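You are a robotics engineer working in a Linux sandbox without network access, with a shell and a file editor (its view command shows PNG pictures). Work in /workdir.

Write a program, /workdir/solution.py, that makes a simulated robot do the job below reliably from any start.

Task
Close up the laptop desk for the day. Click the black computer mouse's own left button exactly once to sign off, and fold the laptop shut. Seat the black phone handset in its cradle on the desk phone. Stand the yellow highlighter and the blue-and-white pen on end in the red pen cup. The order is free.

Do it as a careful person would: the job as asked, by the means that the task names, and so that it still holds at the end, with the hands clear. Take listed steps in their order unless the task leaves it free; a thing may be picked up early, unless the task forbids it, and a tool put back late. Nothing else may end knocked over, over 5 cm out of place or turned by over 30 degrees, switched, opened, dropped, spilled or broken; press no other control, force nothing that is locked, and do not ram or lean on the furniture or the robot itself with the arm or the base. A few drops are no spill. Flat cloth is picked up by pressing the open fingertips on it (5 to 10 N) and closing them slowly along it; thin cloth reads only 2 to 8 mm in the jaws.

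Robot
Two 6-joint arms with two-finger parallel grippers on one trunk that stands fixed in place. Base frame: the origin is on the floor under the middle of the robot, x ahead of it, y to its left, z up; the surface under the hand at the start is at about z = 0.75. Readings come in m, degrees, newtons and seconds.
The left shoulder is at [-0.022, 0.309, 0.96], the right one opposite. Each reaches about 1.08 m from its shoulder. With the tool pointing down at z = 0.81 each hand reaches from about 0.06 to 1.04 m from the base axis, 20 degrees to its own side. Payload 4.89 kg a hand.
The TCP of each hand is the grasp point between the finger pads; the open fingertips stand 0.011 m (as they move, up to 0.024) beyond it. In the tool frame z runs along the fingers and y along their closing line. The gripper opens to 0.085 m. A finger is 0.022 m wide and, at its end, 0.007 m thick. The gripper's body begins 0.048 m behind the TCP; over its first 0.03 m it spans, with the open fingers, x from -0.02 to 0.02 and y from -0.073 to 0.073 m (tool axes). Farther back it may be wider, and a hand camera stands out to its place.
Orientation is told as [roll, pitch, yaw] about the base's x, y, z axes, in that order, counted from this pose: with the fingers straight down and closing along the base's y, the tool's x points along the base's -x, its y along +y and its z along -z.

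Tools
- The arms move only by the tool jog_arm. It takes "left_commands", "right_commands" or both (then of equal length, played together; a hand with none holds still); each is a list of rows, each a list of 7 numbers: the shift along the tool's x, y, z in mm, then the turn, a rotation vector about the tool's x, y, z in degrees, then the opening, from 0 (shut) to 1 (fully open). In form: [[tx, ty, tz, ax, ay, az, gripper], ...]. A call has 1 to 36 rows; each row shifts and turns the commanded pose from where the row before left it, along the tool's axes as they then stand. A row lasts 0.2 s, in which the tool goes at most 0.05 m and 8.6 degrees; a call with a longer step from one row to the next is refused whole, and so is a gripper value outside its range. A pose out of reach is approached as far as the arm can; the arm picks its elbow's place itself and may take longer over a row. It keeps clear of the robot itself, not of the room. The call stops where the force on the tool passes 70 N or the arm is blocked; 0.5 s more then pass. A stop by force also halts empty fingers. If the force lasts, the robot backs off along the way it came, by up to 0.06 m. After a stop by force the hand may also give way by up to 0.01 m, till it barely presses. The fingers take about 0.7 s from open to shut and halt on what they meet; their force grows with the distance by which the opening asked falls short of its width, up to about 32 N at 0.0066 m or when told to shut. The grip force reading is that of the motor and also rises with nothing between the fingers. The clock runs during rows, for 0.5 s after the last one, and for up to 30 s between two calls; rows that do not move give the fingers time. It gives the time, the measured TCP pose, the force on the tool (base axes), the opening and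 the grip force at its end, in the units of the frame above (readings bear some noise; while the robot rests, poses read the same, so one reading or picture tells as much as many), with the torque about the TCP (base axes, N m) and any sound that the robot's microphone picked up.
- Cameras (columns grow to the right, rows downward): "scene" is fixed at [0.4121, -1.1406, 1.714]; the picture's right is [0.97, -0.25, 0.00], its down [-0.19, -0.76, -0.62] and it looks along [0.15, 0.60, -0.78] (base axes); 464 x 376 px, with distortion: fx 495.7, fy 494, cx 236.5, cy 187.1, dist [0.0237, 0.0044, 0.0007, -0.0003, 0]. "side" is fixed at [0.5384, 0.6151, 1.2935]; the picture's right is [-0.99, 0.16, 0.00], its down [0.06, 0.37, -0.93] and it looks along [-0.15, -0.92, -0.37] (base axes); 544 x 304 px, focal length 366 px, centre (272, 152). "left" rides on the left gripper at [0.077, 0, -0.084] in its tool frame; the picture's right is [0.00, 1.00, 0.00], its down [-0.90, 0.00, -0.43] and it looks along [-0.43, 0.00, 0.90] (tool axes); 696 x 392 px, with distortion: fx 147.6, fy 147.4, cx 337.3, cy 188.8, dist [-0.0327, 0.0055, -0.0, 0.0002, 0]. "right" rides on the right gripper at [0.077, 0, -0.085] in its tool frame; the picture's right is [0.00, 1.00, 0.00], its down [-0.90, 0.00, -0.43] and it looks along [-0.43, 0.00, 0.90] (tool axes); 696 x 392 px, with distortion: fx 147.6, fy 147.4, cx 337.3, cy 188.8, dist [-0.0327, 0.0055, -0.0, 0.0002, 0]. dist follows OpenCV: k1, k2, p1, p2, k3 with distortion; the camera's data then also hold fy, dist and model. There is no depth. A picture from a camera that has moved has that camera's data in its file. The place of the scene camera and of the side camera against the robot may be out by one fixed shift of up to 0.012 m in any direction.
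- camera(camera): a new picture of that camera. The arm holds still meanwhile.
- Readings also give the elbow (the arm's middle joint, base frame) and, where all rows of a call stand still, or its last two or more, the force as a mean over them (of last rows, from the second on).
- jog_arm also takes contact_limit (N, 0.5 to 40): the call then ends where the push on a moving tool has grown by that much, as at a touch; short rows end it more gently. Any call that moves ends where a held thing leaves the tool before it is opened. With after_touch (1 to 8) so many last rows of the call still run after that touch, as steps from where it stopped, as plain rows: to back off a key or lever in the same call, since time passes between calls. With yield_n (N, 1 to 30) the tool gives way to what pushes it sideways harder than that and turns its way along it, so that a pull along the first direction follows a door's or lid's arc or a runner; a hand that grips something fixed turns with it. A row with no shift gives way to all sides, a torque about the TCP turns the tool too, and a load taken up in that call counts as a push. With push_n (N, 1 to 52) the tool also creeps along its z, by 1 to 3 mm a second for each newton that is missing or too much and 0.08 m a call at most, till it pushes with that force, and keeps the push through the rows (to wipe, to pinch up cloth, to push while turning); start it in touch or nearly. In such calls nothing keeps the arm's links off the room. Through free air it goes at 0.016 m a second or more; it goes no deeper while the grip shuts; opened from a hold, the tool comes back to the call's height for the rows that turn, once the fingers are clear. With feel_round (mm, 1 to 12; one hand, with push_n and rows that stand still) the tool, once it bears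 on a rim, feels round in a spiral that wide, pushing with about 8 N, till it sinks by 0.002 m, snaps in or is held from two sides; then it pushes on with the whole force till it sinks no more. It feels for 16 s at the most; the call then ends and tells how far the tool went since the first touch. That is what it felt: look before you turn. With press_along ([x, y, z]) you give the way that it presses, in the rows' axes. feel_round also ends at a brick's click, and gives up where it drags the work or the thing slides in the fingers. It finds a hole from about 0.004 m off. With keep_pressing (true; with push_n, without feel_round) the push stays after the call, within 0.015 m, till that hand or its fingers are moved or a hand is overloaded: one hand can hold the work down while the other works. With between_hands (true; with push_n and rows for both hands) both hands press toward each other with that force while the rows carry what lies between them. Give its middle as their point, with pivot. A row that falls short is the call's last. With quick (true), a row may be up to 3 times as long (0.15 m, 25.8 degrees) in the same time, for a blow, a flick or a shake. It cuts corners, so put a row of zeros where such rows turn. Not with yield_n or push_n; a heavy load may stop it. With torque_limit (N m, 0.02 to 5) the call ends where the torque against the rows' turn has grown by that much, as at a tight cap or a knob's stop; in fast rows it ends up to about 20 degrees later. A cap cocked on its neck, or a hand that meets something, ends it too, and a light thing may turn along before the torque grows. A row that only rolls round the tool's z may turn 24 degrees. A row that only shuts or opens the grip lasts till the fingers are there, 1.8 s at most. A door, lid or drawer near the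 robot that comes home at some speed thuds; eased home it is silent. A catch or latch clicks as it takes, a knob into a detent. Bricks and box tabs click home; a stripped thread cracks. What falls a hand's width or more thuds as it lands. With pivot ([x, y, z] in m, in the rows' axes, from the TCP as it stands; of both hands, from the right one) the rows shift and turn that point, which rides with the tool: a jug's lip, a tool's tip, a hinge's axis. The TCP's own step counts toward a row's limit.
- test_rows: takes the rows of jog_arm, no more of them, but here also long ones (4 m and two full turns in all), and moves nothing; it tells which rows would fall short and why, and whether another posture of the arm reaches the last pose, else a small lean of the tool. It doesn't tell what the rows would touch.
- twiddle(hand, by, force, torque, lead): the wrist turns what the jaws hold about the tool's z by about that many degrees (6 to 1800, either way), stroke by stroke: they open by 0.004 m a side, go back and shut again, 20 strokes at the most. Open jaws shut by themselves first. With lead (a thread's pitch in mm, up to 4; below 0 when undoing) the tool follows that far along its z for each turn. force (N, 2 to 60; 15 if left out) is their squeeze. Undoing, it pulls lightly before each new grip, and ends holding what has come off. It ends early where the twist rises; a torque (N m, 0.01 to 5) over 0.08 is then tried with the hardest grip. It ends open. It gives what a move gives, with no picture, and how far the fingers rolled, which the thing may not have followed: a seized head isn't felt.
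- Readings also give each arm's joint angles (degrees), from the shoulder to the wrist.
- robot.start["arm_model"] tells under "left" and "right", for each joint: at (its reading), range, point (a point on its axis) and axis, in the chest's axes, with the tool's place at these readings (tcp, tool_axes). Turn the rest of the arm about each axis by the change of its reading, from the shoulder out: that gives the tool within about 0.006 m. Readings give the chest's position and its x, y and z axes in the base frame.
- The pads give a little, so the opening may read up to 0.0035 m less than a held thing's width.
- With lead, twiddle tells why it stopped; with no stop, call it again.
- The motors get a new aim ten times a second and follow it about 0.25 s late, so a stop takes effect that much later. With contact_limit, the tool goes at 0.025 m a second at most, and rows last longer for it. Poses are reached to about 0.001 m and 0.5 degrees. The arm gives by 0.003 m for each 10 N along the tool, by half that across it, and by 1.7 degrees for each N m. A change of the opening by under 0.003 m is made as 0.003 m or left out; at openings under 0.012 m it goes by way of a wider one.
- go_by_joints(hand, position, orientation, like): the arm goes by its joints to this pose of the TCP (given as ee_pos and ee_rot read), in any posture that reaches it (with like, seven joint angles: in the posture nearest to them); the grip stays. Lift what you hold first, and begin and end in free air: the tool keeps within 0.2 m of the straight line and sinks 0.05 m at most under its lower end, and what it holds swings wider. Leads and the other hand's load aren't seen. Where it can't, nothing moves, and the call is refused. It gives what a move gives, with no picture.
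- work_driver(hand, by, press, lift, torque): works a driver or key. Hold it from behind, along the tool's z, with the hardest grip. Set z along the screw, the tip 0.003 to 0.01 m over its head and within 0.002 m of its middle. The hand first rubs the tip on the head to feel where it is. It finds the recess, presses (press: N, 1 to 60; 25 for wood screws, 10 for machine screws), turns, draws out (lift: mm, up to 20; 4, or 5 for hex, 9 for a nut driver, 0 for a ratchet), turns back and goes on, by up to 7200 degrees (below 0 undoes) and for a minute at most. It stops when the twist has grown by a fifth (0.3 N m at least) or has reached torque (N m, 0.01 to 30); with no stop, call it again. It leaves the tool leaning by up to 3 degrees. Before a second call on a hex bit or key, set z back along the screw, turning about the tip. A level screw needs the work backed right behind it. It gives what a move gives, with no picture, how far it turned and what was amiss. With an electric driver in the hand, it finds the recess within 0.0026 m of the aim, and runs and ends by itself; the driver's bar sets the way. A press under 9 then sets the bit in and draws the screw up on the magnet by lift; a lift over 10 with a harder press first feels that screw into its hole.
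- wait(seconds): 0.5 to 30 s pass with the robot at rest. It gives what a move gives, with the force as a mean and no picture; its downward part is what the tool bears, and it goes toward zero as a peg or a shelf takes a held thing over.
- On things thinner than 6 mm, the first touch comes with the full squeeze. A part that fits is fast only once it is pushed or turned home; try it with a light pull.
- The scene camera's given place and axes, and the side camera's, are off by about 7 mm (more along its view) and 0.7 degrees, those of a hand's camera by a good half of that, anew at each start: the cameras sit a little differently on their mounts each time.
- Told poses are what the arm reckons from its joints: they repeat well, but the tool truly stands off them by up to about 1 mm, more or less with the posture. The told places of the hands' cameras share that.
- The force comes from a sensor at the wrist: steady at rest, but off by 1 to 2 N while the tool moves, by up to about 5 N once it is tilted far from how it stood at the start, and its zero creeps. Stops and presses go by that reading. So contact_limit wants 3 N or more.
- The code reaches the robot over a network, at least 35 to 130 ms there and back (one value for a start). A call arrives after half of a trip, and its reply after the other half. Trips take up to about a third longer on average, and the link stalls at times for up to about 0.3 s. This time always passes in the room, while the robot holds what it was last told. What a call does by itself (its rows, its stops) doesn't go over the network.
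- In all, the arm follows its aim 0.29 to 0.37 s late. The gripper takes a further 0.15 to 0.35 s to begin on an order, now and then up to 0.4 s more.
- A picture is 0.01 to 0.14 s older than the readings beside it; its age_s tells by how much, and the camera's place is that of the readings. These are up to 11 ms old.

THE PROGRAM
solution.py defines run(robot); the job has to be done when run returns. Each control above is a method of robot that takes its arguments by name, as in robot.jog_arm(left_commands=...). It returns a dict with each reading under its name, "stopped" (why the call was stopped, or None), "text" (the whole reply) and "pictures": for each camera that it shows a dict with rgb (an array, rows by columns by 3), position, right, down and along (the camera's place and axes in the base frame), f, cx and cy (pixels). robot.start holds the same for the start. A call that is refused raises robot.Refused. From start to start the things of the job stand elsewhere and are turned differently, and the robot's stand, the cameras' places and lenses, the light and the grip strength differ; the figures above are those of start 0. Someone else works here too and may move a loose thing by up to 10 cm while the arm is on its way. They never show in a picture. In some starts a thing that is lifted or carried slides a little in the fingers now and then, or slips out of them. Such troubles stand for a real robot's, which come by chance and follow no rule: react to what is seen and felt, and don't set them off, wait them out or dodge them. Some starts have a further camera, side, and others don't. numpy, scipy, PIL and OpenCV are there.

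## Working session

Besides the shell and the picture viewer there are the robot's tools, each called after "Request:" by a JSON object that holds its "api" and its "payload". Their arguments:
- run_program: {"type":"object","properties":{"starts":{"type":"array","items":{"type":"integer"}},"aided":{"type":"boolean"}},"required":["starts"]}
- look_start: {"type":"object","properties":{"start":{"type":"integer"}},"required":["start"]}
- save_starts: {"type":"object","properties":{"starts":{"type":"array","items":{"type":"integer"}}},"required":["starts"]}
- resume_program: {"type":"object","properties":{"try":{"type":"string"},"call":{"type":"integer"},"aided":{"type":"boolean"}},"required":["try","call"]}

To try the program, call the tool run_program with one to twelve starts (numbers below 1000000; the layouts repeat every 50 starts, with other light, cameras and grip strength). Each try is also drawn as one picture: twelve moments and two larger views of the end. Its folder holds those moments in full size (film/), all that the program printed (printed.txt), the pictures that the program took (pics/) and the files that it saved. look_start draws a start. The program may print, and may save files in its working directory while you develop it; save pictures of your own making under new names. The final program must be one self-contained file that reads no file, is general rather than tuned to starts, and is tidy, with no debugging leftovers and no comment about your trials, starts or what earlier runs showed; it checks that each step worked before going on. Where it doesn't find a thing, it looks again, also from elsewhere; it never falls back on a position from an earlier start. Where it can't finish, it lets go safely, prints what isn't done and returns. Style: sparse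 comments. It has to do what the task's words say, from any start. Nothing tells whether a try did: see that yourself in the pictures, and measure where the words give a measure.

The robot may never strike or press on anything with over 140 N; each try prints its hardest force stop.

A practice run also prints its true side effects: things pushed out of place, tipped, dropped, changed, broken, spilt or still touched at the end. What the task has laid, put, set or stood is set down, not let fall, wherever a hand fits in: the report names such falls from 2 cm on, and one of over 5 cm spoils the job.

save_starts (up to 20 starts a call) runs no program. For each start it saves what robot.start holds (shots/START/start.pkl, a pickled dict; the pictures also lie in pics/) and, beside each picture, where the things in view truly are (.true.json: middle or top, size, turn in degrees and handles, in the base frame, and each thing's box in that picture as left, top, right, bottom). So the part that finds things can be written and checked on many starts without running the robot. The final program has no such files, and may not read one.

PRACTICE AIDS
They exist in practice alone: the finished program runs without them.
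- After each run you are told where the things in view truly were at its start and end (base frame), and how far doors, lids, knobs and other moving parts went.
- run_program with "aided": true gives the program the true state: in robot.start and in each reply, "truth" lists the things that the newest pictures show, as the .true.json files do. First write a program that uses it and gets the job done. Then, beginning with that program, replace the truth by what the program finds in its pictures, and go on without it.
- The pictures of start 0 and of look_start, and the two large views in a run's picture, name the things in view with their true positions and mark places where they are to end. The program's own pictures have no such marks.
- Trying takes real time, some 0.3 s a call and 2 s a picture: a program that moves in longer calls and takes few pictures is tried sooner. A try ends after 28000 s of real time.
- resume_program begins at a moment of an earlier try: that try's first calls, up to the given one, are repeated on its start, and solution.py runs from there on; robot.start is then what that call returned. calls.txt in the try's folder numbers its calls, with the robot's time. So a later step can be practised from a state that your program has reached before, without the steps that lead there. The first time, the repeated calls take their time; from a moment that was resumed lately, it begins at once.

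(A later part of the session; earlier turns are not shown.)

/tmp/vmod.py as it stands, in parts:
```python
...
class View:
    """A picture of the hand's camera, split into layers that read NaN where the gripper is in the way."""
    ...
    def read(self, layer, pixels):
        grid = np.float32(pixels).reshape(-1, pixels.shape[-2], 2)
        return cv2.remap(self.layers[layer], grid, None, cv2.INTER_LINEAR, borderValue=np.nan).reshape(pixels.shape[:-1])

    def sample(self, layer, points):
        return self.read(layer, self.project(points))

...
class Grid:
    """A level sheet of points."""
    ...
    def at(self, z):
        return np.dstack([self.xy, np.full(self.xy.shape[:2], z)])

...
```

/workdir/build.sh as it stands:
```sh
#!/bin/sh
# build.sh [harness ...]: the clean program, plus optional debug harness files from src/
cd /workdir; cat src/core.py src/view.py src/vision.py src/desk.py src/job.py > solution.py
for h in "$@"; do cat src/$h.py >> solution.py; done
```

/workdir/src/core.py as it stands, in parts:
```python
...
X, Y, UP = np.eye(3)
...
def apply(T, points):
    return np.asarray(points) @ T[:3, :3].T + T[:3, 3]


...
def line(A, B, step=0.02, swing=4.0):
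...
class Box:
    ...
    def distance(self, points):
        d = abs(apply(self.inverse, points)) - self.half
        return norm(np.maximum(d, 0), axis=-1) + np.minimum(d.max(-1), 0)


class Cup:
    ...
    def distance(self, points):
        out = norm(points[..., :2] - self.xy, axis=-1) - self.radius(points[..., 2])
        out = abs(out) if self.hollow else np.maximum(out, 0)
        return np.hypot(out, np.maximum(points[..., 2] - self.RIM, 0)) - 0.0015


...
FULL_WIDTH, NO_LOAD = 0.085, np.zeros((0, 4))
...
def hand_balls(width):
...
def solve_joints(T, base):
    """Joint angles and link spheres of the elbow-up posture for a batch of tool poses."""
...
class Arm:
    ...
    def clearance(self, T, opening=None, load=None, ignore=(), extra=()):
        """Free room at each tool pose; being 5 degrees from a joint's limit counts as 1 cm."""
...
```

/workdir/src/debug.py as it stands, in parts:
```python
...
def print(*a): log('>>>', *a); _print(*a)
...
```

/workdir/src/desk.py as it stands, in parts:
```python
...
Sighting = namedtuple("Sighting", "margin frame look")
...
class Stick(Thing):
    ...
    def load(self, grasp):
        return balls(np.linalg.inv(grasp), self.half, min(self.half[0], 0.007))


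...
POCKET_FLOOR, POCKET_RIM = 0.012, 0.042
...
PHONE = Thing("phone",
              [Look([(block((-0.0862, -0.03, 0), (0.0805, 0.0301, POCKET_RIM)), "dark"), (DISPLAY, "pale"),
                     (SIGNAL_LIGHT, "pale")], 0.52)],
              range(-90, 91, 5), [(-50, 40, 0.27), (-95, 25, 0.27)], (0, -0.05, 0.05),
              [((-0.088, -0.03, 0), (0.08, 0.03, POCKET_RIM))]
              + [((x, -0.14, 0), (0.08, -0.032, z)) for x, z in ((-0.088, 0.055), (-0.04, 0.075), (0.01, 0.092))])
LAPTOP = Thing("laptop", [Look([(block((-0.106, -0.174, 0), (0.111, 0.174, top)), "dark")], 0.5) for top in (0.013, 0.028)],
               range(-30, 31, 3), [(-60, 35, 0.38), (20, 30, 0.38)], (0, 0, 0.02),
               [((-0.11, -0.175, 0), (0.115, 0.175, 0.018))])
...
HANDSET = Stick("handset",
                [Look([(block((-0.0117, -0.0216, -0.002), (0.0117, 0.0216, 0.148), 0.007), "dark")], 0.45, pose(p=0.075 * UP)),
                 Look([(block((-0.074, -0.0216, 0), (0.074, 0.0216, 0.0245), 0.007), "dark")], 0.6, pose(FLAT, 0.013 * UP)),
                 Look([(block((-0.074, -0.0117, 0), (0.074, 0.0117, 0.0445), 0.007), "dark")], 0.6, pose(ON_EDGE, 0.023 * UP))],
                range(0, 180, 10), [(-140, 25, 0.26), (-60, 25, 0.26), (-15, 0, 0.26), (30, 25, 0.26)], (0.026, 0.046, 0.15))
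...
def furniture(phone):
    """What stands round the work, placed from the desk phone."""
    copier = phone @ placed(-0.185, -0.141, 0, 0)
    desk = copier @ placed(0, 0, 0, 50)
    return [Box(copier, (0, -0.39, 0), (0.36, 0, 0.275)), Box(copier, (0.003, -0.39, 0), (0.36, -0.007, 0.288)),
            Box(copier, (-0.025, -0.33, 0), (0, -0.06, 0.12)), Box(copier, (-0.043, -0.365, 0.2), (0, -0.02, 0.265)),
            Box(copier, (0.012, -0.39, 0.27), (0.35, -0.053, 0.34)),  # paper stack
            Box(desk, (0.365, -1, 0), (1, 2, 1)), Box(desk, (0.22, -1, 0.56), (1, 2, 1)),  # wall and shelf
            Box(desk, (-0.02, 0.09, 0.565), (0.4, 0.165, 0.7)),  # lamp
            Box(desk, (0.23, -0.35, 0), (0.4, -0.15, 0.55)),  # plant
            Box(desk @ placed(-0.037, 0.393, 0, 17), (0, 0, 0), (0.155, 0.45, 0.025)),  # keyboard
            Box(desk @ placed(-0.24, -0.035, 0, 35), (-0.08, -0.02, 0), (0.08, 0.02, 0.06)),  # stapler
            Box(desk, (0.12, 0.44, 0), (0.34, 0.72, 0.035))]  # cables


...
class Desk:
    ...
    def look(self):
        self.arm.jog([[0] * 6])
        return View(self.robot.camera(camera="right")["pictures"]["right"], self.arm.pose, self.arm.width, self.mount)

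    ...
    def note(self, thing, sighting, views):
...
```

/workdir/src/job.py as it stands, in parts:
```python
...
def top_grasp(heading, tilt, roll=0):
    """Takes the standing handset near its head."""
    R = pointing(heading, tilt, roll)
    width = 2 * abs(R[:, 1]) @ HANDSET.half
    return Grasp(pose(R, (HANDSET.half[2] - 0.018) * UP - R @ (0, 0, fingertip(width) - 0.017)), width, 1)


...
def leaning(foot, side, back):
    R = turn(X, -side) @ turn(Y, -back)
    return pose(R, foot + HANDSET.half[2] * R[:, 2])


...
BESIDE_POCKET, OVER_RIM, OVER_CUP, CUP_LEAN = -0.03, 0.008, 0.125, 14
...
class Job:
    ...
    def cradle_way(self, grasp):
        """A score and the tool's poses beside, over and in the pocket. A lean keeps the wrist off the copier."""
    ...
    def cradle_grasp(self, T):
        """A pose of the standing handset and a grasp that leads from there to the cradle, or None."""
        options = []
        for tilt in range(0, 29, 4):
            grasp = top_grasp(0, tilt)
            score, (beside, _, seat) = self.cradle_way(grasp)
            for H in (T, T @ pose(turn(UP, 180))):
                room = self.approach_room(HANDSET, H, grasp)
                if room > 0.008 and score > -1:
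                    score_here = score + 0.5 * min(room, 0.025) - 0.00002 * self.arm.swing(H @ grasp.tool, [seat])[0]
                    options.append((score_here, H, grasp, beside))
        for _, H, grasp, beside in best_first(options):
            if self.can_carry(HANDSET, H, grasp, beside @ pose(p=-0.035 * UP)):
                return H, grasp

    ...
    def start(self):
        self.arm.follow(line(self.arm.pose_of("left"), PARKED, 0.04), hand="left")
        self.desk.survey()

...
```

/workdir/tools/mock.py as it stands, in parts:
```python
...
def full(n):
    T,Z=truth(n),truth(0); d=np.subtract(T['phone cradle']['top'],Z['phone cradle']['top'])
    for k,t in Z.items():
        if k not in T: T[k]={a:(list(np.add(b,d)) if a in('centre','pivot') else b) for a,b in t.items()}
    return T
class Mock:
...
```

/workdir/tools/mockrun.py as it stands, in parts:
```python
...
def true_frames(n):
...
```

View /workdir/v/a.png

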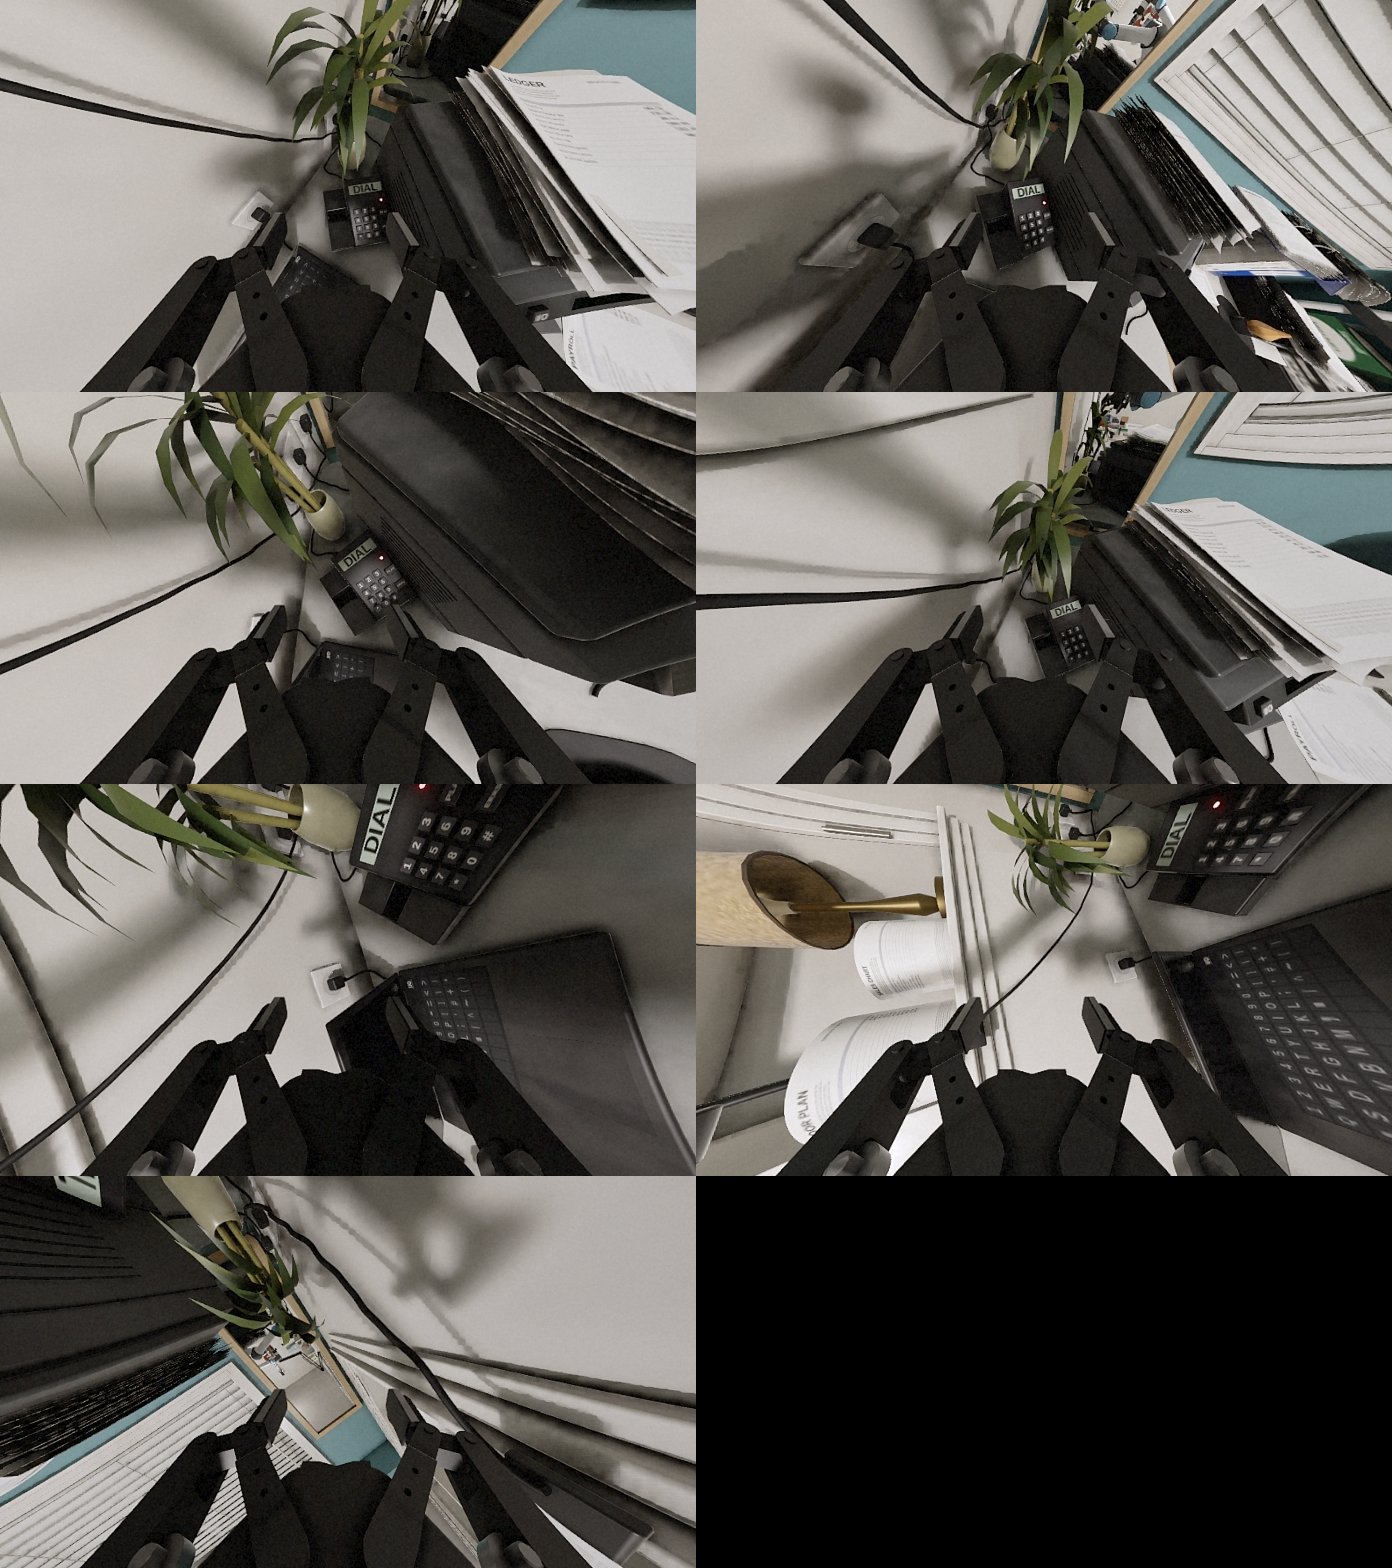

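```bash
cd /workdir; cat > exp/carve.py <<'E'
import sys,glob,pickle,json; sys.path.insert(0,'/workdir')
exec(''.join(open('src/%s.py'%n).read() for n in ('core','view','vision','desk')))
V=[]
for run,skip in (('013_start0',7),('014_start0',0)):
    pk=sorted(glob.glob('runs/%s/*.pkl'%run))[skip:]; pics=sorted(glob.glob('runs/%s/pics/*_right.png'%run),key=lambda f:int(f.split('/')[-1].split('_')[0]))[-len(pk):]
    for a,b in zip(pk,pics):
        p=pickle.load(open(a,'rb')); p['rgb']=cv2.imread(b)[...,::-1]; v=View(p,p['pose'],p['width'],p['mount']); v.rgb=p['rgb']
        r,g,bl=cv2.GaussianBlur(p['rgb'].astype(np.float32),(0,0),.7).transpose(2,0,1)
        green=((g-bl)/(g+15)>.2)&(g>r*.93) | ((g-r)>2)&(g-bl>6)
        m=cv2.dilate(np.uint8(green),np.ones((5,5))).astype(np.float32); m[np.isnan(v.layers['log'])]=np.nan; v.layers['g']=m; V.append(v)
G=Grid((.74,-1.05),(1.0,-.8),.003); P=[]
for z in np.arange(.85,1.22,.003):
    s=np.array([v.sample('g',G.at(z)) for v in V]); ok=(np.nansum(s>.3,0)>=4)&(np.nansum(s<=.3,0)==0)
    P.append(G.at(z)[ok])
P=np.vstack(P); np.save('v/leaves.npy',P); print(len(P))
import matplotlib; matplotlib.use('Agg'); import matplotlib.pyplot as plt
f,ax=plt.subplots(1,3,figsize=(16,6)); Q=P[P[:,1]>-.98]
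for a,(i,j,k) in zip(ax,((0,1,2),(1,2,0),(0,2,1))):
    Q=Q[np.argsort(Q[:,k])]; plt.colorbar(a.scatter(Q[:,i],Q[:,j],c=Q[:,k],s=4,cmap='jet')); a.grid(); a.set_aspect('equal')
plt.tight_layout(); plt.savefig('v/a.png',dpi=85)
E
python exp/carve.py
```

```text
35794Traceback (most recent call last):
  File "/workdir/exp/carve.py", line 16, in <module>
    import matplotlib; matplotlib.use('Agg'); import matplotlib.pyplot as plt
    ^^^^^^^^^^^^^^^^^
ModuleNotFoundError: No module named 'matplotlib'
```

```bash
cd /workdir; python - <<'E'
import numpy as np,cv2
P=np.load('v/leaves.npy'); Q=P[P[:,1]>-.98]
lo=np.array([.76,-.98,.85]); hi=np.array([1.0,-.82,1.22]); S=1800; out=[]
for i,j,k,sg in ((0,1,2,1),(1,2,0,-1),(0,2,1,1)):
    W,H=int((hi[i]-lo[i])*S)+50,int((hi[2]-lo[2])*S)+30; im=np.full((H,W,3),255,np.uint8)
    px=lambda a,b:(int((a-lo[i])*S)+45,H-25-int((b-lo[j])*S))
    for a in np.arange(np.ceil(lo[i]*50)/50,hi[i],.02): cv2.line(im,px(a,lo[j]),px(a,hi[j]),(200,200,200)); cv2.putText(im,('%.2f'%a).replace('0.','.'),(px(a,0)[0]-15,H-8),0,.35,0)
    for b in np.arange(np.ceil(lo[j]*50)/50,hi[j],.02): cv2.line(im,px(lo[i],b),px(hi[i],b),(200,200,200)); cv2.putText(im,'%.2f'%b,(2,px(0,b)[1]+4),0,.35,0)
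    R=Q[np.argsort(sg*Q[:,k])]; c=cv2.applyColorMap(np.uint8(255*(R[:,k]-lo[k])/(hi[k]-lo[k]))[:,None],cv2.COLORMAP_JET)[:,0]
    for p,col in zip(R,c): cv2.circle(im,px(p[i],p[j]),3,col.tolist(),-1)
    out.append(im)
cv2.imwrite('v/a.png',np.hstack(out))
E
```

```text
(no output)
```

View /workdir/v/a.png

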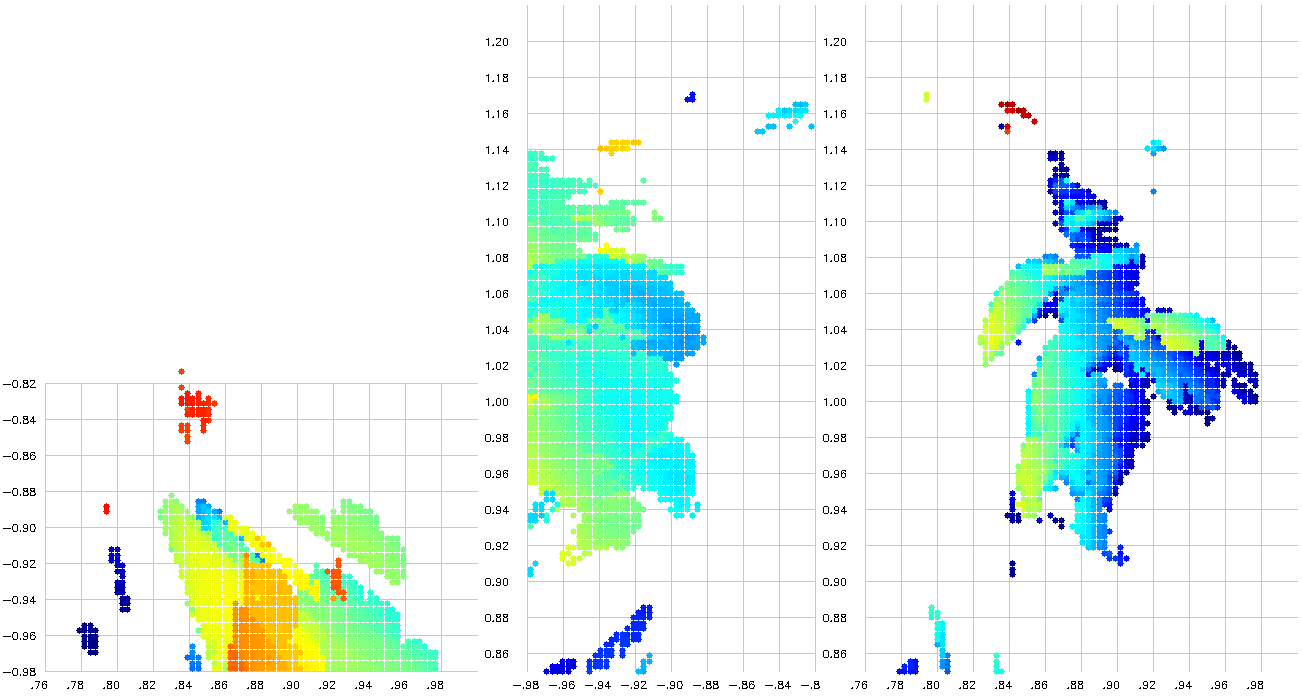

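```bash
cd /workdir; python - <<'E'
s=open('src/desk.py').read()
s=s.replace("""            Box(desk, (0.23, -0.35, 0), (0.4, -0.15, 0.55)),  # plant
""","""            Box(desk, (0.21, -0.4, 0), (0.4, -0.125, 0.44)),  # plant and its leaves
            Box(desk, (0.208, -0.2, 0.25), (0.4, -0.069, 0.37)), Box(desk, (0.228, -0.2, 0.165), (0.4, -0.074, 0.25)),
""")
open('src/desk.py','w').write(s)
s=open('src/job.py').read()
s=s.replace("(HANDSET.half[2] - 0.018) * UP","(HANDSET.half[2] - 0.025) * UP").replace("for tilt in range(0, 29, 4):","for tilt in range(8, 37, 4):")
open('src/job.py','w').write(s)
E
./build.sh; cat > exp/cw.py <<'E'
import sys,os; sys.path.insert(0,'/workdir/tools'); sys.path.insert(0,'/workdir')
from mockrun import *
np.set_printoptions(precision=3,suppress=True)
for n in (0,4,8,36):
    m=Mock(n); F,look=true_frames(n); J=Job(m); D=J.desk
    S.support=lambda v,p,T:-abs(np.degrees(np.arctan2(T[0,2],T[2,2]))-75)
    for th in (PHONE,LAPTOP): D.note(th,Sighting(.3,F[th],look[th]),0)
    print(n,F[PHONE][:2,3],m.start['chest position'] if hasattr(m,'start') else '')
    for tilt in range(0,45,4):
        g=top_grasp(0,tilt); sc,st=J.cradle_way(g); H=np.linalg.inv(F[PHONE])@st[2]@np.linalg.inv(g.tool)
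        each=[min((s.distance(apply(T,hand_balls(.062)[:,:3]))-hand_balls(.062)[:,3]).min() for T in st for s in J.arm.obstacles['furniture'][k]) for k in (slice(0,5),slice(8,11))]
        print('  ',tilt,'%.4f'%sc,J.arm.clearance(st,.062,NO_LOAD),'lean',np.degrees(H[:2,2]).round(),'drop %.3f'%(H[2,3]-.087),'copier,plant',np.array(each))
E
OMP_NUM_THREADS=1 python exp/cw.py
```

```text
0 [ 0.839 -0.854] [0.0, -0.0001, 0.9602]
   0 -1.0000 [-0.01  -0.033 -0.028] lean [0. 0.] drop -0.000 copier,plant [ 0.07  -0.033]
   4 -1.0000 [-0.005 -0.028 -0.023] lean [-0.  0.] drop -0.000 copier,plant [ 0.07  -0.028]
   8 -1.0000 [ 0.    -0.023 -0.021] lean [0. 0.] drop -0.000 copier,plant [ 0.07  -0.023]
   12 -0.0037 [0.021 0.004 0.005] lean [-2.  6.] drop 0.001 copier,plant [0.09  0.004]
   16 0.0017 [0.021 0.01  0.01 ] lean [-2.  6.] drop 0.001 copier,plant [0.09 0.01]
   20 0.0025 [0.016 0.01  0.009] lean [0. 6.] drop 0.001 copier,plant [0.09  0.009]
   24 -0.0052 [0.01  0.007 0.007] lean [-0.  6.] drop 0.011 copier,plant [0.09  0.007]
   28 -1.0000 [-0.011 -0.017 -0.02 ] lean [0. 0.] drop -0.000 copier,plant [0.07  0.005]
   32 -1.0000 [-0.002 -0.017 -0.035] lean [-0.  0.] drop -0.000 copier,plant [0.07  0.011]
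   36 -1.0000 [-0.003 -0.014 -0.038] lean [-0. -0.] drop 0.000 copier,plant [0.07  0.016]
   40 -1.0000 [-0.013 -0.023 -0.043] lean [0. 0.] drop 0.000 copier,plant [0.07  0.016]
   44 -1.0000 [-0.029 -0.022 -0.048] lean [0. 0.] drop -0.000 copier,plant [0.07  0.015]
4 [ 0.839 -0.803] [-0.0001, -0.0001, 0.96]
   0 -1.0000 [-0.01  -0.033 -0.028] lean [0. 0.] drop -0.000 copier,plant [ 0.07  -0.033]
   4 -1.0000 [-0.005 -0.028 -0.023] lean [-0.  0.] drop -0.000 copier,plant [ 0.07  -0.028]
   8 -1.0000 [ 0.    -0.023 -0.021] lean [0. 0.] drop -0.000 copier,plant [ 0.07  -0.023]
   12 -0.0037 [0.021 0.004 0.005] lean [-2.  6.] drop 0.001 copier,plant [0.09  0.004]
   16 0.0017 [0.021 0.01  0.01 ] lean [-2.  6.] drop 0.001 copier,plant [0.09 0.01]
   20 0.0025 [0.016 0.01  0.009] lean [0. 6.] drop 0.001 copier,plant [0.09  0.009]
   24 -0.0052 [0.01  0.007 0.008] lean [-0.  6.] drop 0.011 copier,plant [0.09  0.007]
   28 -1.0000 [-0.018 -0.019 -0.021] lean [0. 0.] drop -0.000 copier,plant [0.07  0.005]
   32 -1.0000 [-0.011 -0.02  -0.034] lean [-0.  0.] drop -0.000 copier,plant [0.07  0.011]
   36 -1.0000 [-0.01  -0.019 -0.047] lean [-0. -0.] drop 0.000 copier,plant [0.07  0.016]
   40 -1.0000 [-0.012 -0.027 -0.041] lean [0. 0.] drop 0.000 copier,plant [0.07  0.016]
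   44 -1.0000 [-0.029 -0.031 -0.048] lean [0. 0.] drop -0.000 copier,plant [0.07  0.015]
8 [ 0.889 -0.853] [0.0, 0.0002, 0.9598]
   0 -1.0000 [-0.016 -0.016 -0.016] lean [0. 0.] drop -0.000 copier,plant [ 0.07  -0.033]
   4 -1.0000 [-0.005 -0.016 -0.016] lean [-0.  0.] drop -0.000 copier,plant [ 0.07  -0.028]
   8 -1.0000 [ 0.    -0.016 -0.021] lean [0. 0.] drop -0.000 copier,plant [ 0.07  -0.023]
   12 -0.0037 [0.021 0.004 0.005] lean [-2.  6.] drop 0.001 copier,plant [0.09  0.004]
   16 0.0017 [0.021 0.01  0.01 ] lean [-2.  6.] drop 0.001 copier,plant [0.09 0.01]
   20 0.0025 [0.016 0.01  0.009] lean [0. 6.] drop 0.001 copier,plant [0.09  0.009]
   24 -0.0052 [0.01  0.007 0.007] lean [-0.  6.] drop 0.011 copier,plant [0.09  0.007]
   28 -1.0000 [-0.016 -0.018 -0.02 ] lean [0. 0.] drop -0.000 copier,plant [0.07  0.005]
   32 -1.0000 [-0.008 -0.019 -0.034] lean [-0.  0.] drop -0.000 copier,plant [0.07  0.011]
   36 -1.0000 [-0.008 -0.017 -0.044] lean [-0. -0.] drop 0.000 copier,plant [0.07  0.016]
   40 -1.0000 [-0.012 -0.026 -0.043] lean [0. 0.] drop 0.000 copier,plant [0.07  0.016]
   44 -1.0000 [-0.029 -0.027 -0.049] lean [0. 0.] drop -0.000 copier,plant [0.07  0.015]
36 [ 0.939 -0.853] [-0.0, 0.0, 0.9599]
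   0 -1.0000 [-0.016 -0.016 -0.016] lean [0. 0.] drop -0.000 copier,plant [ 0.07  -0.033]
   4 -1.0000 [-0.016 -0.016 -0.016] lean [-0.  0.] drop -0.000 copier,plant [ 0.07  -0.028]
   8 -1.0000 [-0.016 -0.016 -0.016] lean [0. 0.] drop -0.000 copier,plant [ 0.07  -0.023]
   12 -1.0000 [-0.016 -0.016 -0.016] lean [-0.  0.] drop 0.000 copier,plant [ 0.07  -0.017]
   16 -1.0000 [ 0.001 -0.016 -0.016] lean [ 0. -0.] drop -0.000 copier,plant [ 0.07  -0.012]
   20 -0.0049 [0.016 0.014 0.004] lean [-2.  6.] drop 0.001 copier,plant [0.09  0.014]
   24 -0.0051 [0.01  0.01  0.008] lean [-0.  6.] drop 0.011 copier,plant [0.09 0.01]
   28 -1.0000 [-0.02  -0.02  -0.021] lean [0. 0.] drop -0.000 copier,plant [0.07  0.005]
   32 -1.0000 [-0.013 -0.02  -0.034] lean [-0.  0.] drop -0.000 copier,plant [0.07  0.011]
   36 -1.0000 [-0.011 -0.019 -0.049] lean [-0. -0.] drop 0.000 copier,plant [0.07  0.016]
   40 -1.0000 [-0.012 -0.027 -0.043] lean [0. 0.] drop 0.000 copier,plant [0.07  0.016]
   44 -1.0000 [-0.029 -0.033 -0.046] lean [0. 0.] drop -0.000 copier,plant [0.07  0.015]
```

```bash
cd /workdir; cat > exp/cw2.py <<'E'
import sys,os; sys.path.insert(0,'/workdir/tools'); sys.path.insert(0,'/workdir')
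from mockrun import *
np.set_printoptions(precision=3,suppress=True,linewidth=200)
def why(A,T,op=.062):
    hb=hand_balls(op); q,l,r=solve_joints(T[None],A.base); C=np.vstack([apply(T,hb[:,:3]),l[0]]); R=np.r_[hb[:,3],r]; out=[]
    for name,g in A.obstacles.items():
        for k,s in enumerate(g):
            d=s.distance(C)-R; i=d.argmin(); out.append((round(d[i],3),name,k,('hand',hb[i,:3].round(3).tolist()) if i<len(hb) else ('link',int(i-len(hb)))))
    return sorted(out)[:4],q[0].round()
for n in (0,36):
    m=Mock(n); F,look=true_frames(n); J=Job(m); D=J.desk
    S.support=lambda v,p,T:-abs(np.degrees(np.arctan2(T[0,2],T[2,2]))-75)
    for th in (PHONE,LAPTOP): D.note(th,Sighting(.3,F[th],look[th]),0)
    for tilt,side in ((16,4),(16,6),(20,4),(20,6),(24,4),(24,6),(28,4),(32,2),(40,0)):
        g=top_grasp(0,tilt); print(n,tilt,side)
        for H in (leaning((BESIDE_POCKET,0,POCKET_RIM),side,0),leaning((0,0,POCKET_RIM+.008),side,0),leaning((0,0,POCKET_FLOOR),side,0)):
            if n==0 or H[2,3]<.1: print('    ',str(why(J.arm,F[PHONE]@H@g.tool)).replace('np.float64','').replace("'",''))
E
OMP_NUM_THREADS=1 python exp/cw2.py
```

```text
0 16 4
     ([((0.018), furniture, 4, (link, 17)), ((0.021), lid, 0, (hand, [0.006, 0.062, -0.08])), ((0.022), furniture, 9, (hand, [-0.04, -0.007, -0.092])), ((0.032), furniture, 10, (hand, [-0.04, -0.007, -0.092]))], array([-34.,  50.,  56., 120.,  98.,  14.]))
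     ([((-0.001), furniture, 9, (hand, [-0.04, -0.007, -0.092])), ((0.011), furniture, 10, (hand, [-0.008, -0.034, 0.016])), ((0.024), furniture, 4, (link, 17)), ((0.033), lid, 0, (hand, [0.083, 0.0, -0.099]))], array([-35.,  54.,  46., 115.,  98.,  13.]))
     ([((0.001), furniture, 9, (hand, [-0.04, -0.007, -0.092])), ((0.004), furniture, 10, (hand, [-0.04, -0.007, -0.092])), ((0.005), furniture, 4, (link, 17)), ((0.019), furniture, 1, (link, 17))], array([-35.,  56.,  49., 119.,  98.,  13.]))
0 16 6
     ([((0.021), lid, 0, (hand, [0.006, 0.062, -0.08])), ((0.027), furniture, 4, (link, 17)), ((0.027), furniture, 9, (hand, [-0.04, -0.007, -0.092])), ((0.035), furniture, 10, (hand, [-0.008, -0.034, 0.016]))], array([-34.,  51.,  54., 119., 100.,  14.]))
     ([((0.004), furniture, 9, (hand, [-0.04, -0.007, -0.092])), ((0.008), furniture, 10, (hand, [-0.008, -0.034, 0.016])), ((0.027), lid, 0, (hand, [0.083, 0.0, -0.099])), ((0.033), furniture, 4, (link, 17))], array([-34.,  55.,  44., 114., 100.,  14.]))
     ([((0.006), furniture, 9, (hand, [-0.04, -0.007, -0.092])), ((0.009), furniture, 10, (hand, [-0.04, -0.007, -0.092])), ((0.017), furniture, 4, (link, 17)), ((0.02), furniture, 1, (link, 17))], array([-34.,  57.,  47., 118., 100.,  14.]))
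0 20 4
     ([((0.011), furniture, 4, (link, 17)), ((0.016), lid, 0, (hand, [0.006, 0.062, -0.08])), ((0.027), furniture, 9, (hand, [-0.04, -0.007, -0.092])), ((0.036), furniture, 10, (hand, [-0.008, -0.034, 0.016]))], array([-34.,  49.,  60., 127.,  99.,  14.]))
     ([((0.004), furniture, 9, (hand, [-0.04, -0.007, -0.092])), ((0.01), furniture, 10, (hand, [-0.008, -0.034, 0.016])), ((0.016), furniture, 4, (link, 17)), ((0.033), lid, 0, (hand, [0.083, 0.0, -0.099]))], array([-35.,  53.,  51., 122.,  99.,  13.]))
     ([((0.004), furniture, 4, (link, 17)), ((0.006), furniture, 9, (hand, [-0.04, -0.007, -0.092])), ((0.007), furniture, 1, (link, 17)), ((0.009), furniture, 10, (hand, [-0.04, -0.007, -0.092]))], array([-35.,  54.,  54., 127.,  99.,  13.]))
0 20 6
     ([((0.015), lid, 0, (hand, [0.006, 0.062, -0.08])), ((0.021), furniture, 4, (link, 17)), ((0.032), furniture, 9, (hand, [-0.04, -0.007, -0.092])), ((0.034), furniture, 10, (hand, [-0.008, -0.034, 0.016]))], array([-33.,  49.,  59., 126., 101.,  14.]))
     ([((0.007), furniture, 10, (hand, [-0.008, -0.034, 0.016])), ((0.009), furniture, 9, (hand, [-0.04, -0.007, -0.092])), ((0.025), furniture, 4, (link, 17)), ((0.027), lid, 0, (hand, [0.083, 0.0, -0.099]))], array([-34.,  53.,  50., 121., 101.,  13.]))
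     ([((0.008), furniture, 1, (link, 17)), ((0.011), furniture, 9, (hand, [-0.04, -0.007, -0.092])), ((0.011), furniture, 10, (hand, [-0.013, -0.039, -0.026])), ((0.016), furniture, 4, (link, 17))], array([-34.,  55.,  52., 125., 101.,  13.]))
0 24 4
     ([((0.006), furniture, 4, (link, 17)), ((0.01), lid, 0, (hand, [0.006, 0.062, -0.08])), ((0.025), furniture, 1, (link, 17)), ((0.033), furniture, 9, (hand, [-0.04, -0.007, -0.092]))], array([-34.,  47.,  64., 134., 100.,  13.]))
     ([((0.009), furniture, 4, (link, 17)), ((0.01), furniture, 9, (hand, [-0.04, -0.007, -0.092])), ((0.01), furniture, 10, (hand, [-0.008, -0.034, 0.016])), ((0.033), furniture, 1, (link, 17))], array([-34.,  51.,  56., 130., 100.,  13.]))
     ([((-0.005), furniture, 1, (link, 17)), ((0.004), furniture, 4, (link, 17)), ((0.008), furniture, 0, (link, 17)), ((0.011), furniture, 9, (hand, [-0.04, -0.007, -0.092]))], array([-34.,  53.,  58., 134., 100.,  13.]))
0 24 6
     ([((0.01), lid, 0, (hand, [0.006, 0.062, -0.08])), ((0.017), furniture, 4, (link, 17)), ((0.025), furniture, 1, (link, 17)), ((0.034), furniture, 10, (hand, [-0.008, -0.034, 0.016]))], array([-33.,  48.,  63., 133., 102.,  13.]))
     ([((0.007), furniture, 10, (hand, [-0.008, -0.034, 0.016])), ((0.015), furniture, 9, (hand, [-0.04, -0.007, -0.092])), ((0.02), furniture, 4, (link, 17)), ((0.029), lid, 0, (hand, [0.083, 0.0, -0.099]))], array([-34.,  52.,  55., 128., 102.,  13.]))
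     ([((-0.004), furniture, 1, (link, 17)), ((0.008), furniture, 0, (link, 17)), ((0.014), furniture, 10, (hand, [-0.013, -0.039, -0.026])), ((0.016), furniture, 4, (link, 17))], array([-34.,  54.,  57., 132., 102.,  13.]))
0 28 4
     ([((0.005), lid, 0, (hand, [0.006, 0.062, -0.08])), ((0.006), furniture, 4, (link, 17)), ((0.011), furniture, 1, (link, 17)), ((0.024), furniture, 0, (link, 17))], array([-34.,  47.,  68., 141., 101.,  13.]))
     ([((0.005), furniture, 4, (link, 17)), ((0.01), furniture, 10, (hand, [-0.008, -0.034, 0.016])), ((0.015), furniture, 9, (hand, [-0.04, -0.007, -0.092])), ((0.019), furniture, 1, (link, 17))], array([-34.,  50.,  60., 137., 101.,  12.]))
     ([((-0.019), furniture, 1, (link, 17)), ((-0.006), furniture, 0, (link, 17)), ((0.004), furniture, 4, (link, 17)), ((0.012), furniture, 3, (link, 17))], array([-34.,  52.,  62., 140., 101.,  12.]))
0 32 2
     ([((0.001), furniture, 1, (link, 17)), ((0.003), furniture, 4, (link, 17)), ((0.004), lid, 0, (hand, [0.006, 0.062, -0.08])), ((0.012), furniture, 0, (link, 17))], array([-34.,  46.,  72., 148., 100.,  12.]))
     ([((-0.006), furniture, 4, (link, 17)), ((0.004), furniture, 1, (link, 17)), ((0.013), furniture, 10, (hand, [-0.008, -0.034, 0.016])), ((0.016), furniture, 9, (hand, [-0.04, -0.007, -0.092]))], array([-35.,  49.,  65., 144., 100.,  12.]))
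     ([((-0.034), furniture, 1, (link, 17)), ((-0.021), furniture, 0, (link, 17)), ((-0.009), furniture, 3, (link, 17)), ((-0.006), furniture, 4, (link, 17))], array([-35.,  51.,  67., 148., 100.,  12.]))
0 40 0
     ([((-0.013), furniture, 3, (link, 17)), ((-0.0), furniture, 1, (link, 17)), ((0.001), furniture, 0, (link, 17)), ((0.002), lid, 0, (hand, [0.006, 0.062, -0.08]))], array([-34.,  45.,  78., 162., 100.,  12.]))
     ([((-0.023), furniture, 1, (link, 17)), ((-0.013), furniture, 0, (link, 17)), ((-0.008), furniture, 4, (link, 17)), ((-0.005), furniture, 3, (link, 17))], array([-35.,  48.,  72., 159.,  99.,  12.]))
     ([((-0.043), furniture, 3, (link, 17)), ((-0.032), furniture, 0, (link, 17)), ((-0.029), furniture, 1, (link, 17)), ((-0.007), furniture, 4, (link, 17))], array([-35.,  51.,  73., 163.,  99.,  12.]))
36 16 4
     ([((0.001), furniture, 9, (hand, [-0.04, -0.007, -0.092])), ((0.002), furniture, 4, (link, 17)), ((0.004), furniture, 10, (hand, [-0.04, -0.007, -0.092])), ((0.012), furniture, 1, (link, 15))], array([-31.,  80.,   0.,  94.,  99.,  17.]))
36 16 6
     ([((0.006), furniture, 9, (hand, [-0.04, -0.007, -0.092])), ((0.009), furniture, 10, (hand, [-0.04, -0.007, -0.092])), ((0.011), furniture, 1, (link, 15)), ((0.014), furniture, 4, (link, 17))], array([-31.,  80.,   0.,  94., 101.,  17.]))
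36 20 4
     ([((0.001), furniture, 1, (link, 16)), ((0.001), furniture, 4, (link, 17)), ((0.006), furniture, 9, (hand, [-0.04, -0.007, -0.092])), ((0.009), furniture, 10, (hand, [-0.04, -0.007, -0.092]))], array([-31.,  81.,   0.,  99., 100.,  17.]))
36 20 6
     ([((0.004), furniture, 1, (link, 16)), ((0.011), furniture, 9, (hand, [-0.04, -0.007, -0.092])), ((0.011), furniture, 10, (hand, [-0.013, -0.039, -0.026])), ((0.013), furniture, 4, (link, 17))], array([-30.,  81.,   0.,  98., 102.,  17.]))
36 24 4
     ([((-0.004), furniture, 1, (link, 17)), ((0.001), furniture, 4, (link, 17)), ((0.009), furniture, 0, (link, 17)), ((0.011), furniture, 9, (hand, [-0.04, -0.007, -0.092]))], array([-31.,  73.,  19., 114., 101.,  16.]))
36 24 6
     ([((-0.004), furniture, 1, (link, 17)), ((0.009), furniture, 0, (link, 17)), ((0.013), furniture, 4, (link, 17)), ((0.014), furniture, 10, (hand, [-0.013, -0.039, -0.026]))], array([-30.,  75.,  14., 110., 103.,  16.]))
36 28 4
     ([((-0.018), furniture, 1, (link, 17)), ((-0.005), furniture, 0, (link, 17)), ((0.002), furniture, 4, (link, 17)), ((0.014), furniture, 3, (link, 16))], array([-30.,  69.,  28., 123., 102.,  16.]))
36 32 2
     ([((-0.033), furniture, 1, (link, 17)), ((-0.02), furniture, 0, (link, 17)), ((-0.009), furniture, 4, (link, 17)), ((-0.003), furniture, 3, (link, 17))], array([-31.,  66.,  37., 133., 102.,  15.]))
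36 40 0
     ([((-0.043), furniture, 0, (link, 17)), ((-0.04), furniture, 1, (link, 17)), ((-0.039), furniture, 3, (link, 17)), ((-0.015), furniture, 4, (link, 17))], array([-31.,  63.,  47., 149., 102.,  15.]))
```

```bash
cd /workdir; sed -i 's/for tilt in range(8, 37, 4):/for tilt in range(12, 25, 2):/' src/job.py; ./build.sh; (OMP_NUM_THREADS=1 timeout 560 python tools/mockrun.py 0-19 > v/m1.txt 2>&1 &) ; OMP_NUM_THREADS=1 timeout 560 python tools/mockrun.py 20-39 > v/m2.txt 2>&1; sleep 5; cat v/m1.txt v/m2.txt | cut -c1-170
```

```text
0 rows 733 cpu 20 | hs tilt 20 sc 0.002 | lid y0.00 t50 x-1 | hig t60 e1 d0 tool16 | pen t40 e1 d6 tool36 | All done.
1 rows 723 cpu 21 | hs tilt 20 sc 0.002 | lid y0.00 t50 x-1 | hig t60 e1 d0 tool16 | pen t30 e1 d6 tool46 | All done.
2 rows 741 cpu 13 | hs tilt 20 sc 0.002 | lid y0.00 t50 x-1 | hig t60 e1 d0 tool16 | pen t40 e1 d6 tool36 | All done.
3 rows 749 cpu 13 | hs tilt 20 sc 0.002 | lid y0.00 t50 x-1 | hig t60 e1 d0 tool16 | pen t40 e1 d6 tool36 | All done.
4 rows 748 cpu 12 | hs tilt 20 sc 0.002 | lid y0.00 t50 x-1 | hig t60 e1 d0 tool16 | pen t40 e1 d6 tool36 | All done.
5 rows 753 cpu 10 | hs tilt 20 sc 0.002 | lid y0.00 t50 x-1 | hig t60 e1 d0 tool16 | pen t40 e1 d6 tool36 | All done.
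6 rows 732 cpu 20 | hs tilt 20 sc 0.002 | lid y0.00 t50 x-1 | hig t60 e1 d0 tool16 | pen t40 e1 d6 tool36 | All done.
7 rows 736 cpu 18 | hs tilt 20 sc 0.002 | lid y0.00 t50 x-1 | hig t60 e1 d0 tool16 | pen t40 e1 d6 tool36 | All done.
8 rows 744 cpu 26 | hs tilt 20 sc 0.002 | lid y0.00 t50 x-1 | hig t60 e1 d0 tool16 | pen t40 e1 d6 tool36 | All done.
9 rows 728 cpu 18 | hs tilt 20 sc 0.002 | lid y0.00 t50 x-1 | hig t60 e1 d0 tool16 | pen t40 e1 d6 tool36 | All done.
10 rows 768 cpu 11 | hs tilt 20 sc 0.002 | lid y0.00 t50 x-1 | hig t60 e1 d0 tool16 | pen t40 e1 d12 tool44 | All done.
11 rows 757 cpu 14 | hs tilt 20 sc 0.002 | lid y0.00 t50 x-1 | hig t60 e1 d0 tool16 | pen t40 e1 d6 tool36 | All done.
12 rows 752 cpu 16 | hs tilt 20 sc 0.002 | lid y0.00 t50 x-1 | hig t60 e1 d0 tool16 | pen t40 e1 d6 tool36 | All done.
13 rows 740 cpu 13 | hs tilt 20 sc 0.002 | lid y0.00 t50 x-1 | hig t60 e1 d0 tool16 | pen t40 e1 d6 tool36 | All done.
14 rows 722 cpu 15 | hs tilt 20 sc 0.002 | lid y0.00 t50 x-1 | hig t60 e1 d0 tool16 | pen t40 e1 d6 tool36 | All done.
15 rows 739 cpu 8 | hs tilt 20 sc 0.002 | lid y0.00 t50 x-1 | hig t60 e1 d0 tool16 | pen t40 e1 d6 tool36 | All done.
16 rows 737 cpu 14 | hs tilt 22 sc -0.001 | lid y0.00 t50 x-1 | hig t60 e1 d0 tool16 | pen t30 e1 d6 tool46 | All done.
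17 rows 740 cpu 22 | hs tilt 20 sc 0.002 | lid y0.00 t50 x-1 | hig t60 e1 d0 tool16 | pen t40 e1 d6 tool36 | All done.
18 rows 734 cpu 12 | hs tilt 20 sc 0.002 | lid y0.00 t50 x-1 | hig t60 e1 d0 tool16 | pen t40 e1 d6 tool36 | All done.
19 rows 747 cpu 13 | hs tilt 20 sc 0.002 | lid y0.00 t50 x-1 | hig t60 e1 d0 tool16 | pen t40 e1 d6 tool36 | All done.
20 rows 710 cpu 22 | hs tilt 20 sc 0.002 | lid y0.00 t50 x-1 | hig t60 e1 d0 tool16 | pen t40 e1 d6 tool36 | All done.
21 rows 728 cpu 23 | hs tilt 20 sc 0.002 | lid y0.00 t50 x-1 | hig t60 e1 d0 tool16 | pen t20 e1 d6 tool56 | All done.
22 rows 727 cpu 19 | hs tilt 20 sc 0.002 | lid y0.00 t50 x-1 | hig t60 e1 d0 tool16 | pen t40 e1 d6 tool36 | All done.
23 rows 732 cpu 21 | hs tilt 20 sc 0.002 | lid y0.00 t50 x-1 | hig t60 e1 d0 tool16 | pen t40 e1 d6 tool36 | All done.
24 rows 752 cpu 15 | hs tilt 20 sc 0.002 | lid y0.00 t50 x-1 | hig t60 e1 d0 tool16 | pen t40 e1 d6 tool36 | All done.
25 rows 747 cpu 27 | hs tilt 20 sc 0.002 | lid y0.00 t50 x-1 | hig t60 e1 d0 tool16 | pen t40 e1 d6 tool36 | All done.
26 rows 758 cpu 12 | hs tilt 20 sc 0.002 | lid y0.00 t50 x-1 | hig t60 e1 d0 tool16 | pen t40 e1 d6 tool36 | All done.
27 rows 742 cpu 12 | hs tilt 20 sc 0.002 | lid y0.00 t50 x-1 | hig t60 e1 d0 tool16 | pen t40 e1 d6 tool36 | All done.
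28 rows 728 cpu 12 | hs tilt 20 sc 0.002 | lid y0.00 t50 x-1 | hig t60 e1 d0 tool16 | pen t40 e1 d6 tool36 | All done.
29 rows 746 cpu 13 | hs tilt 20 sc 0.002 | lid y0.00 t50 x-1 | hig t60 e1 d0 tool16 | pen t40 e1 d6 tool36 | All done.
30 rows 702 cpu 20 | hs tilt 20 sc 0.002 | lid y0.00 t50 x-1 | hig t60 e1 d0 tool16 | pen t40 e1 d6 tool36 | All done.
31 rows 744 cpu 15 | hs tilt 20 sc 0.002 | lid y0.00 t50 x-1 | hig t60 e1 d0 tool16 | pen t40 e1 d12 tool44 | All done.
32 rows 725 cpu 22 | hs tilt 20 sc 0.002 | lid y0.00 t50 x-1 | hig t60 e1 d0 tool16 | pen t40 e1 d6 tool36 | All done.
33 rows 758 cpu 8 | hs tilt 20 sc 0.002 | lid y0.00 t50 x-1 | hig t60 e1 d0 tool16 | pen t40 e1 d6 tool36 | All done.
34 rows 733 cpu 8 | hs tilt 20 sc 0.002 | lid y0.00 t50 x-1 | hig t60 e1 d0 tool16 | pen t40 e1 d6 tool36 | All done.
35 rows 740 cpu 7 | hs tilt 20 sc 0.002 | lid y0.00 t50 x-1 | hig t60 e1 d0 tool16 | pen t40 e1 d6 tool36 | All done.
36 rows 722 cpu 9 | hs tilt 20 sc -0.005 | lid y0.00 t50 x-1 | hig t60 e1 d0 tool16 | pen t40 e1 d6 tool36 | All done.
37 rows 736 cpu 17 | hs tilt 20 sc 0.002 | lid y0.00 t50 x-1 | hig t60 e1 d0 tool16 | pen t40 e1 d6 tool36 | All done.
38 rows 736 cpu 12 | hs tilt 20 sc 0.002 | lid y0.00 t50 x-1 | hig t60 e1 d0 tool16 | pen t40 e1 d6 tool36 | All done.
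39 rows 723 cpu 24 | hs tilt 20 sc 0.002 | lid y0.00 t50 x-1 | hig t60 e1 d0 tool16 | pen t40 e1 d6 tool36 | All done.
```

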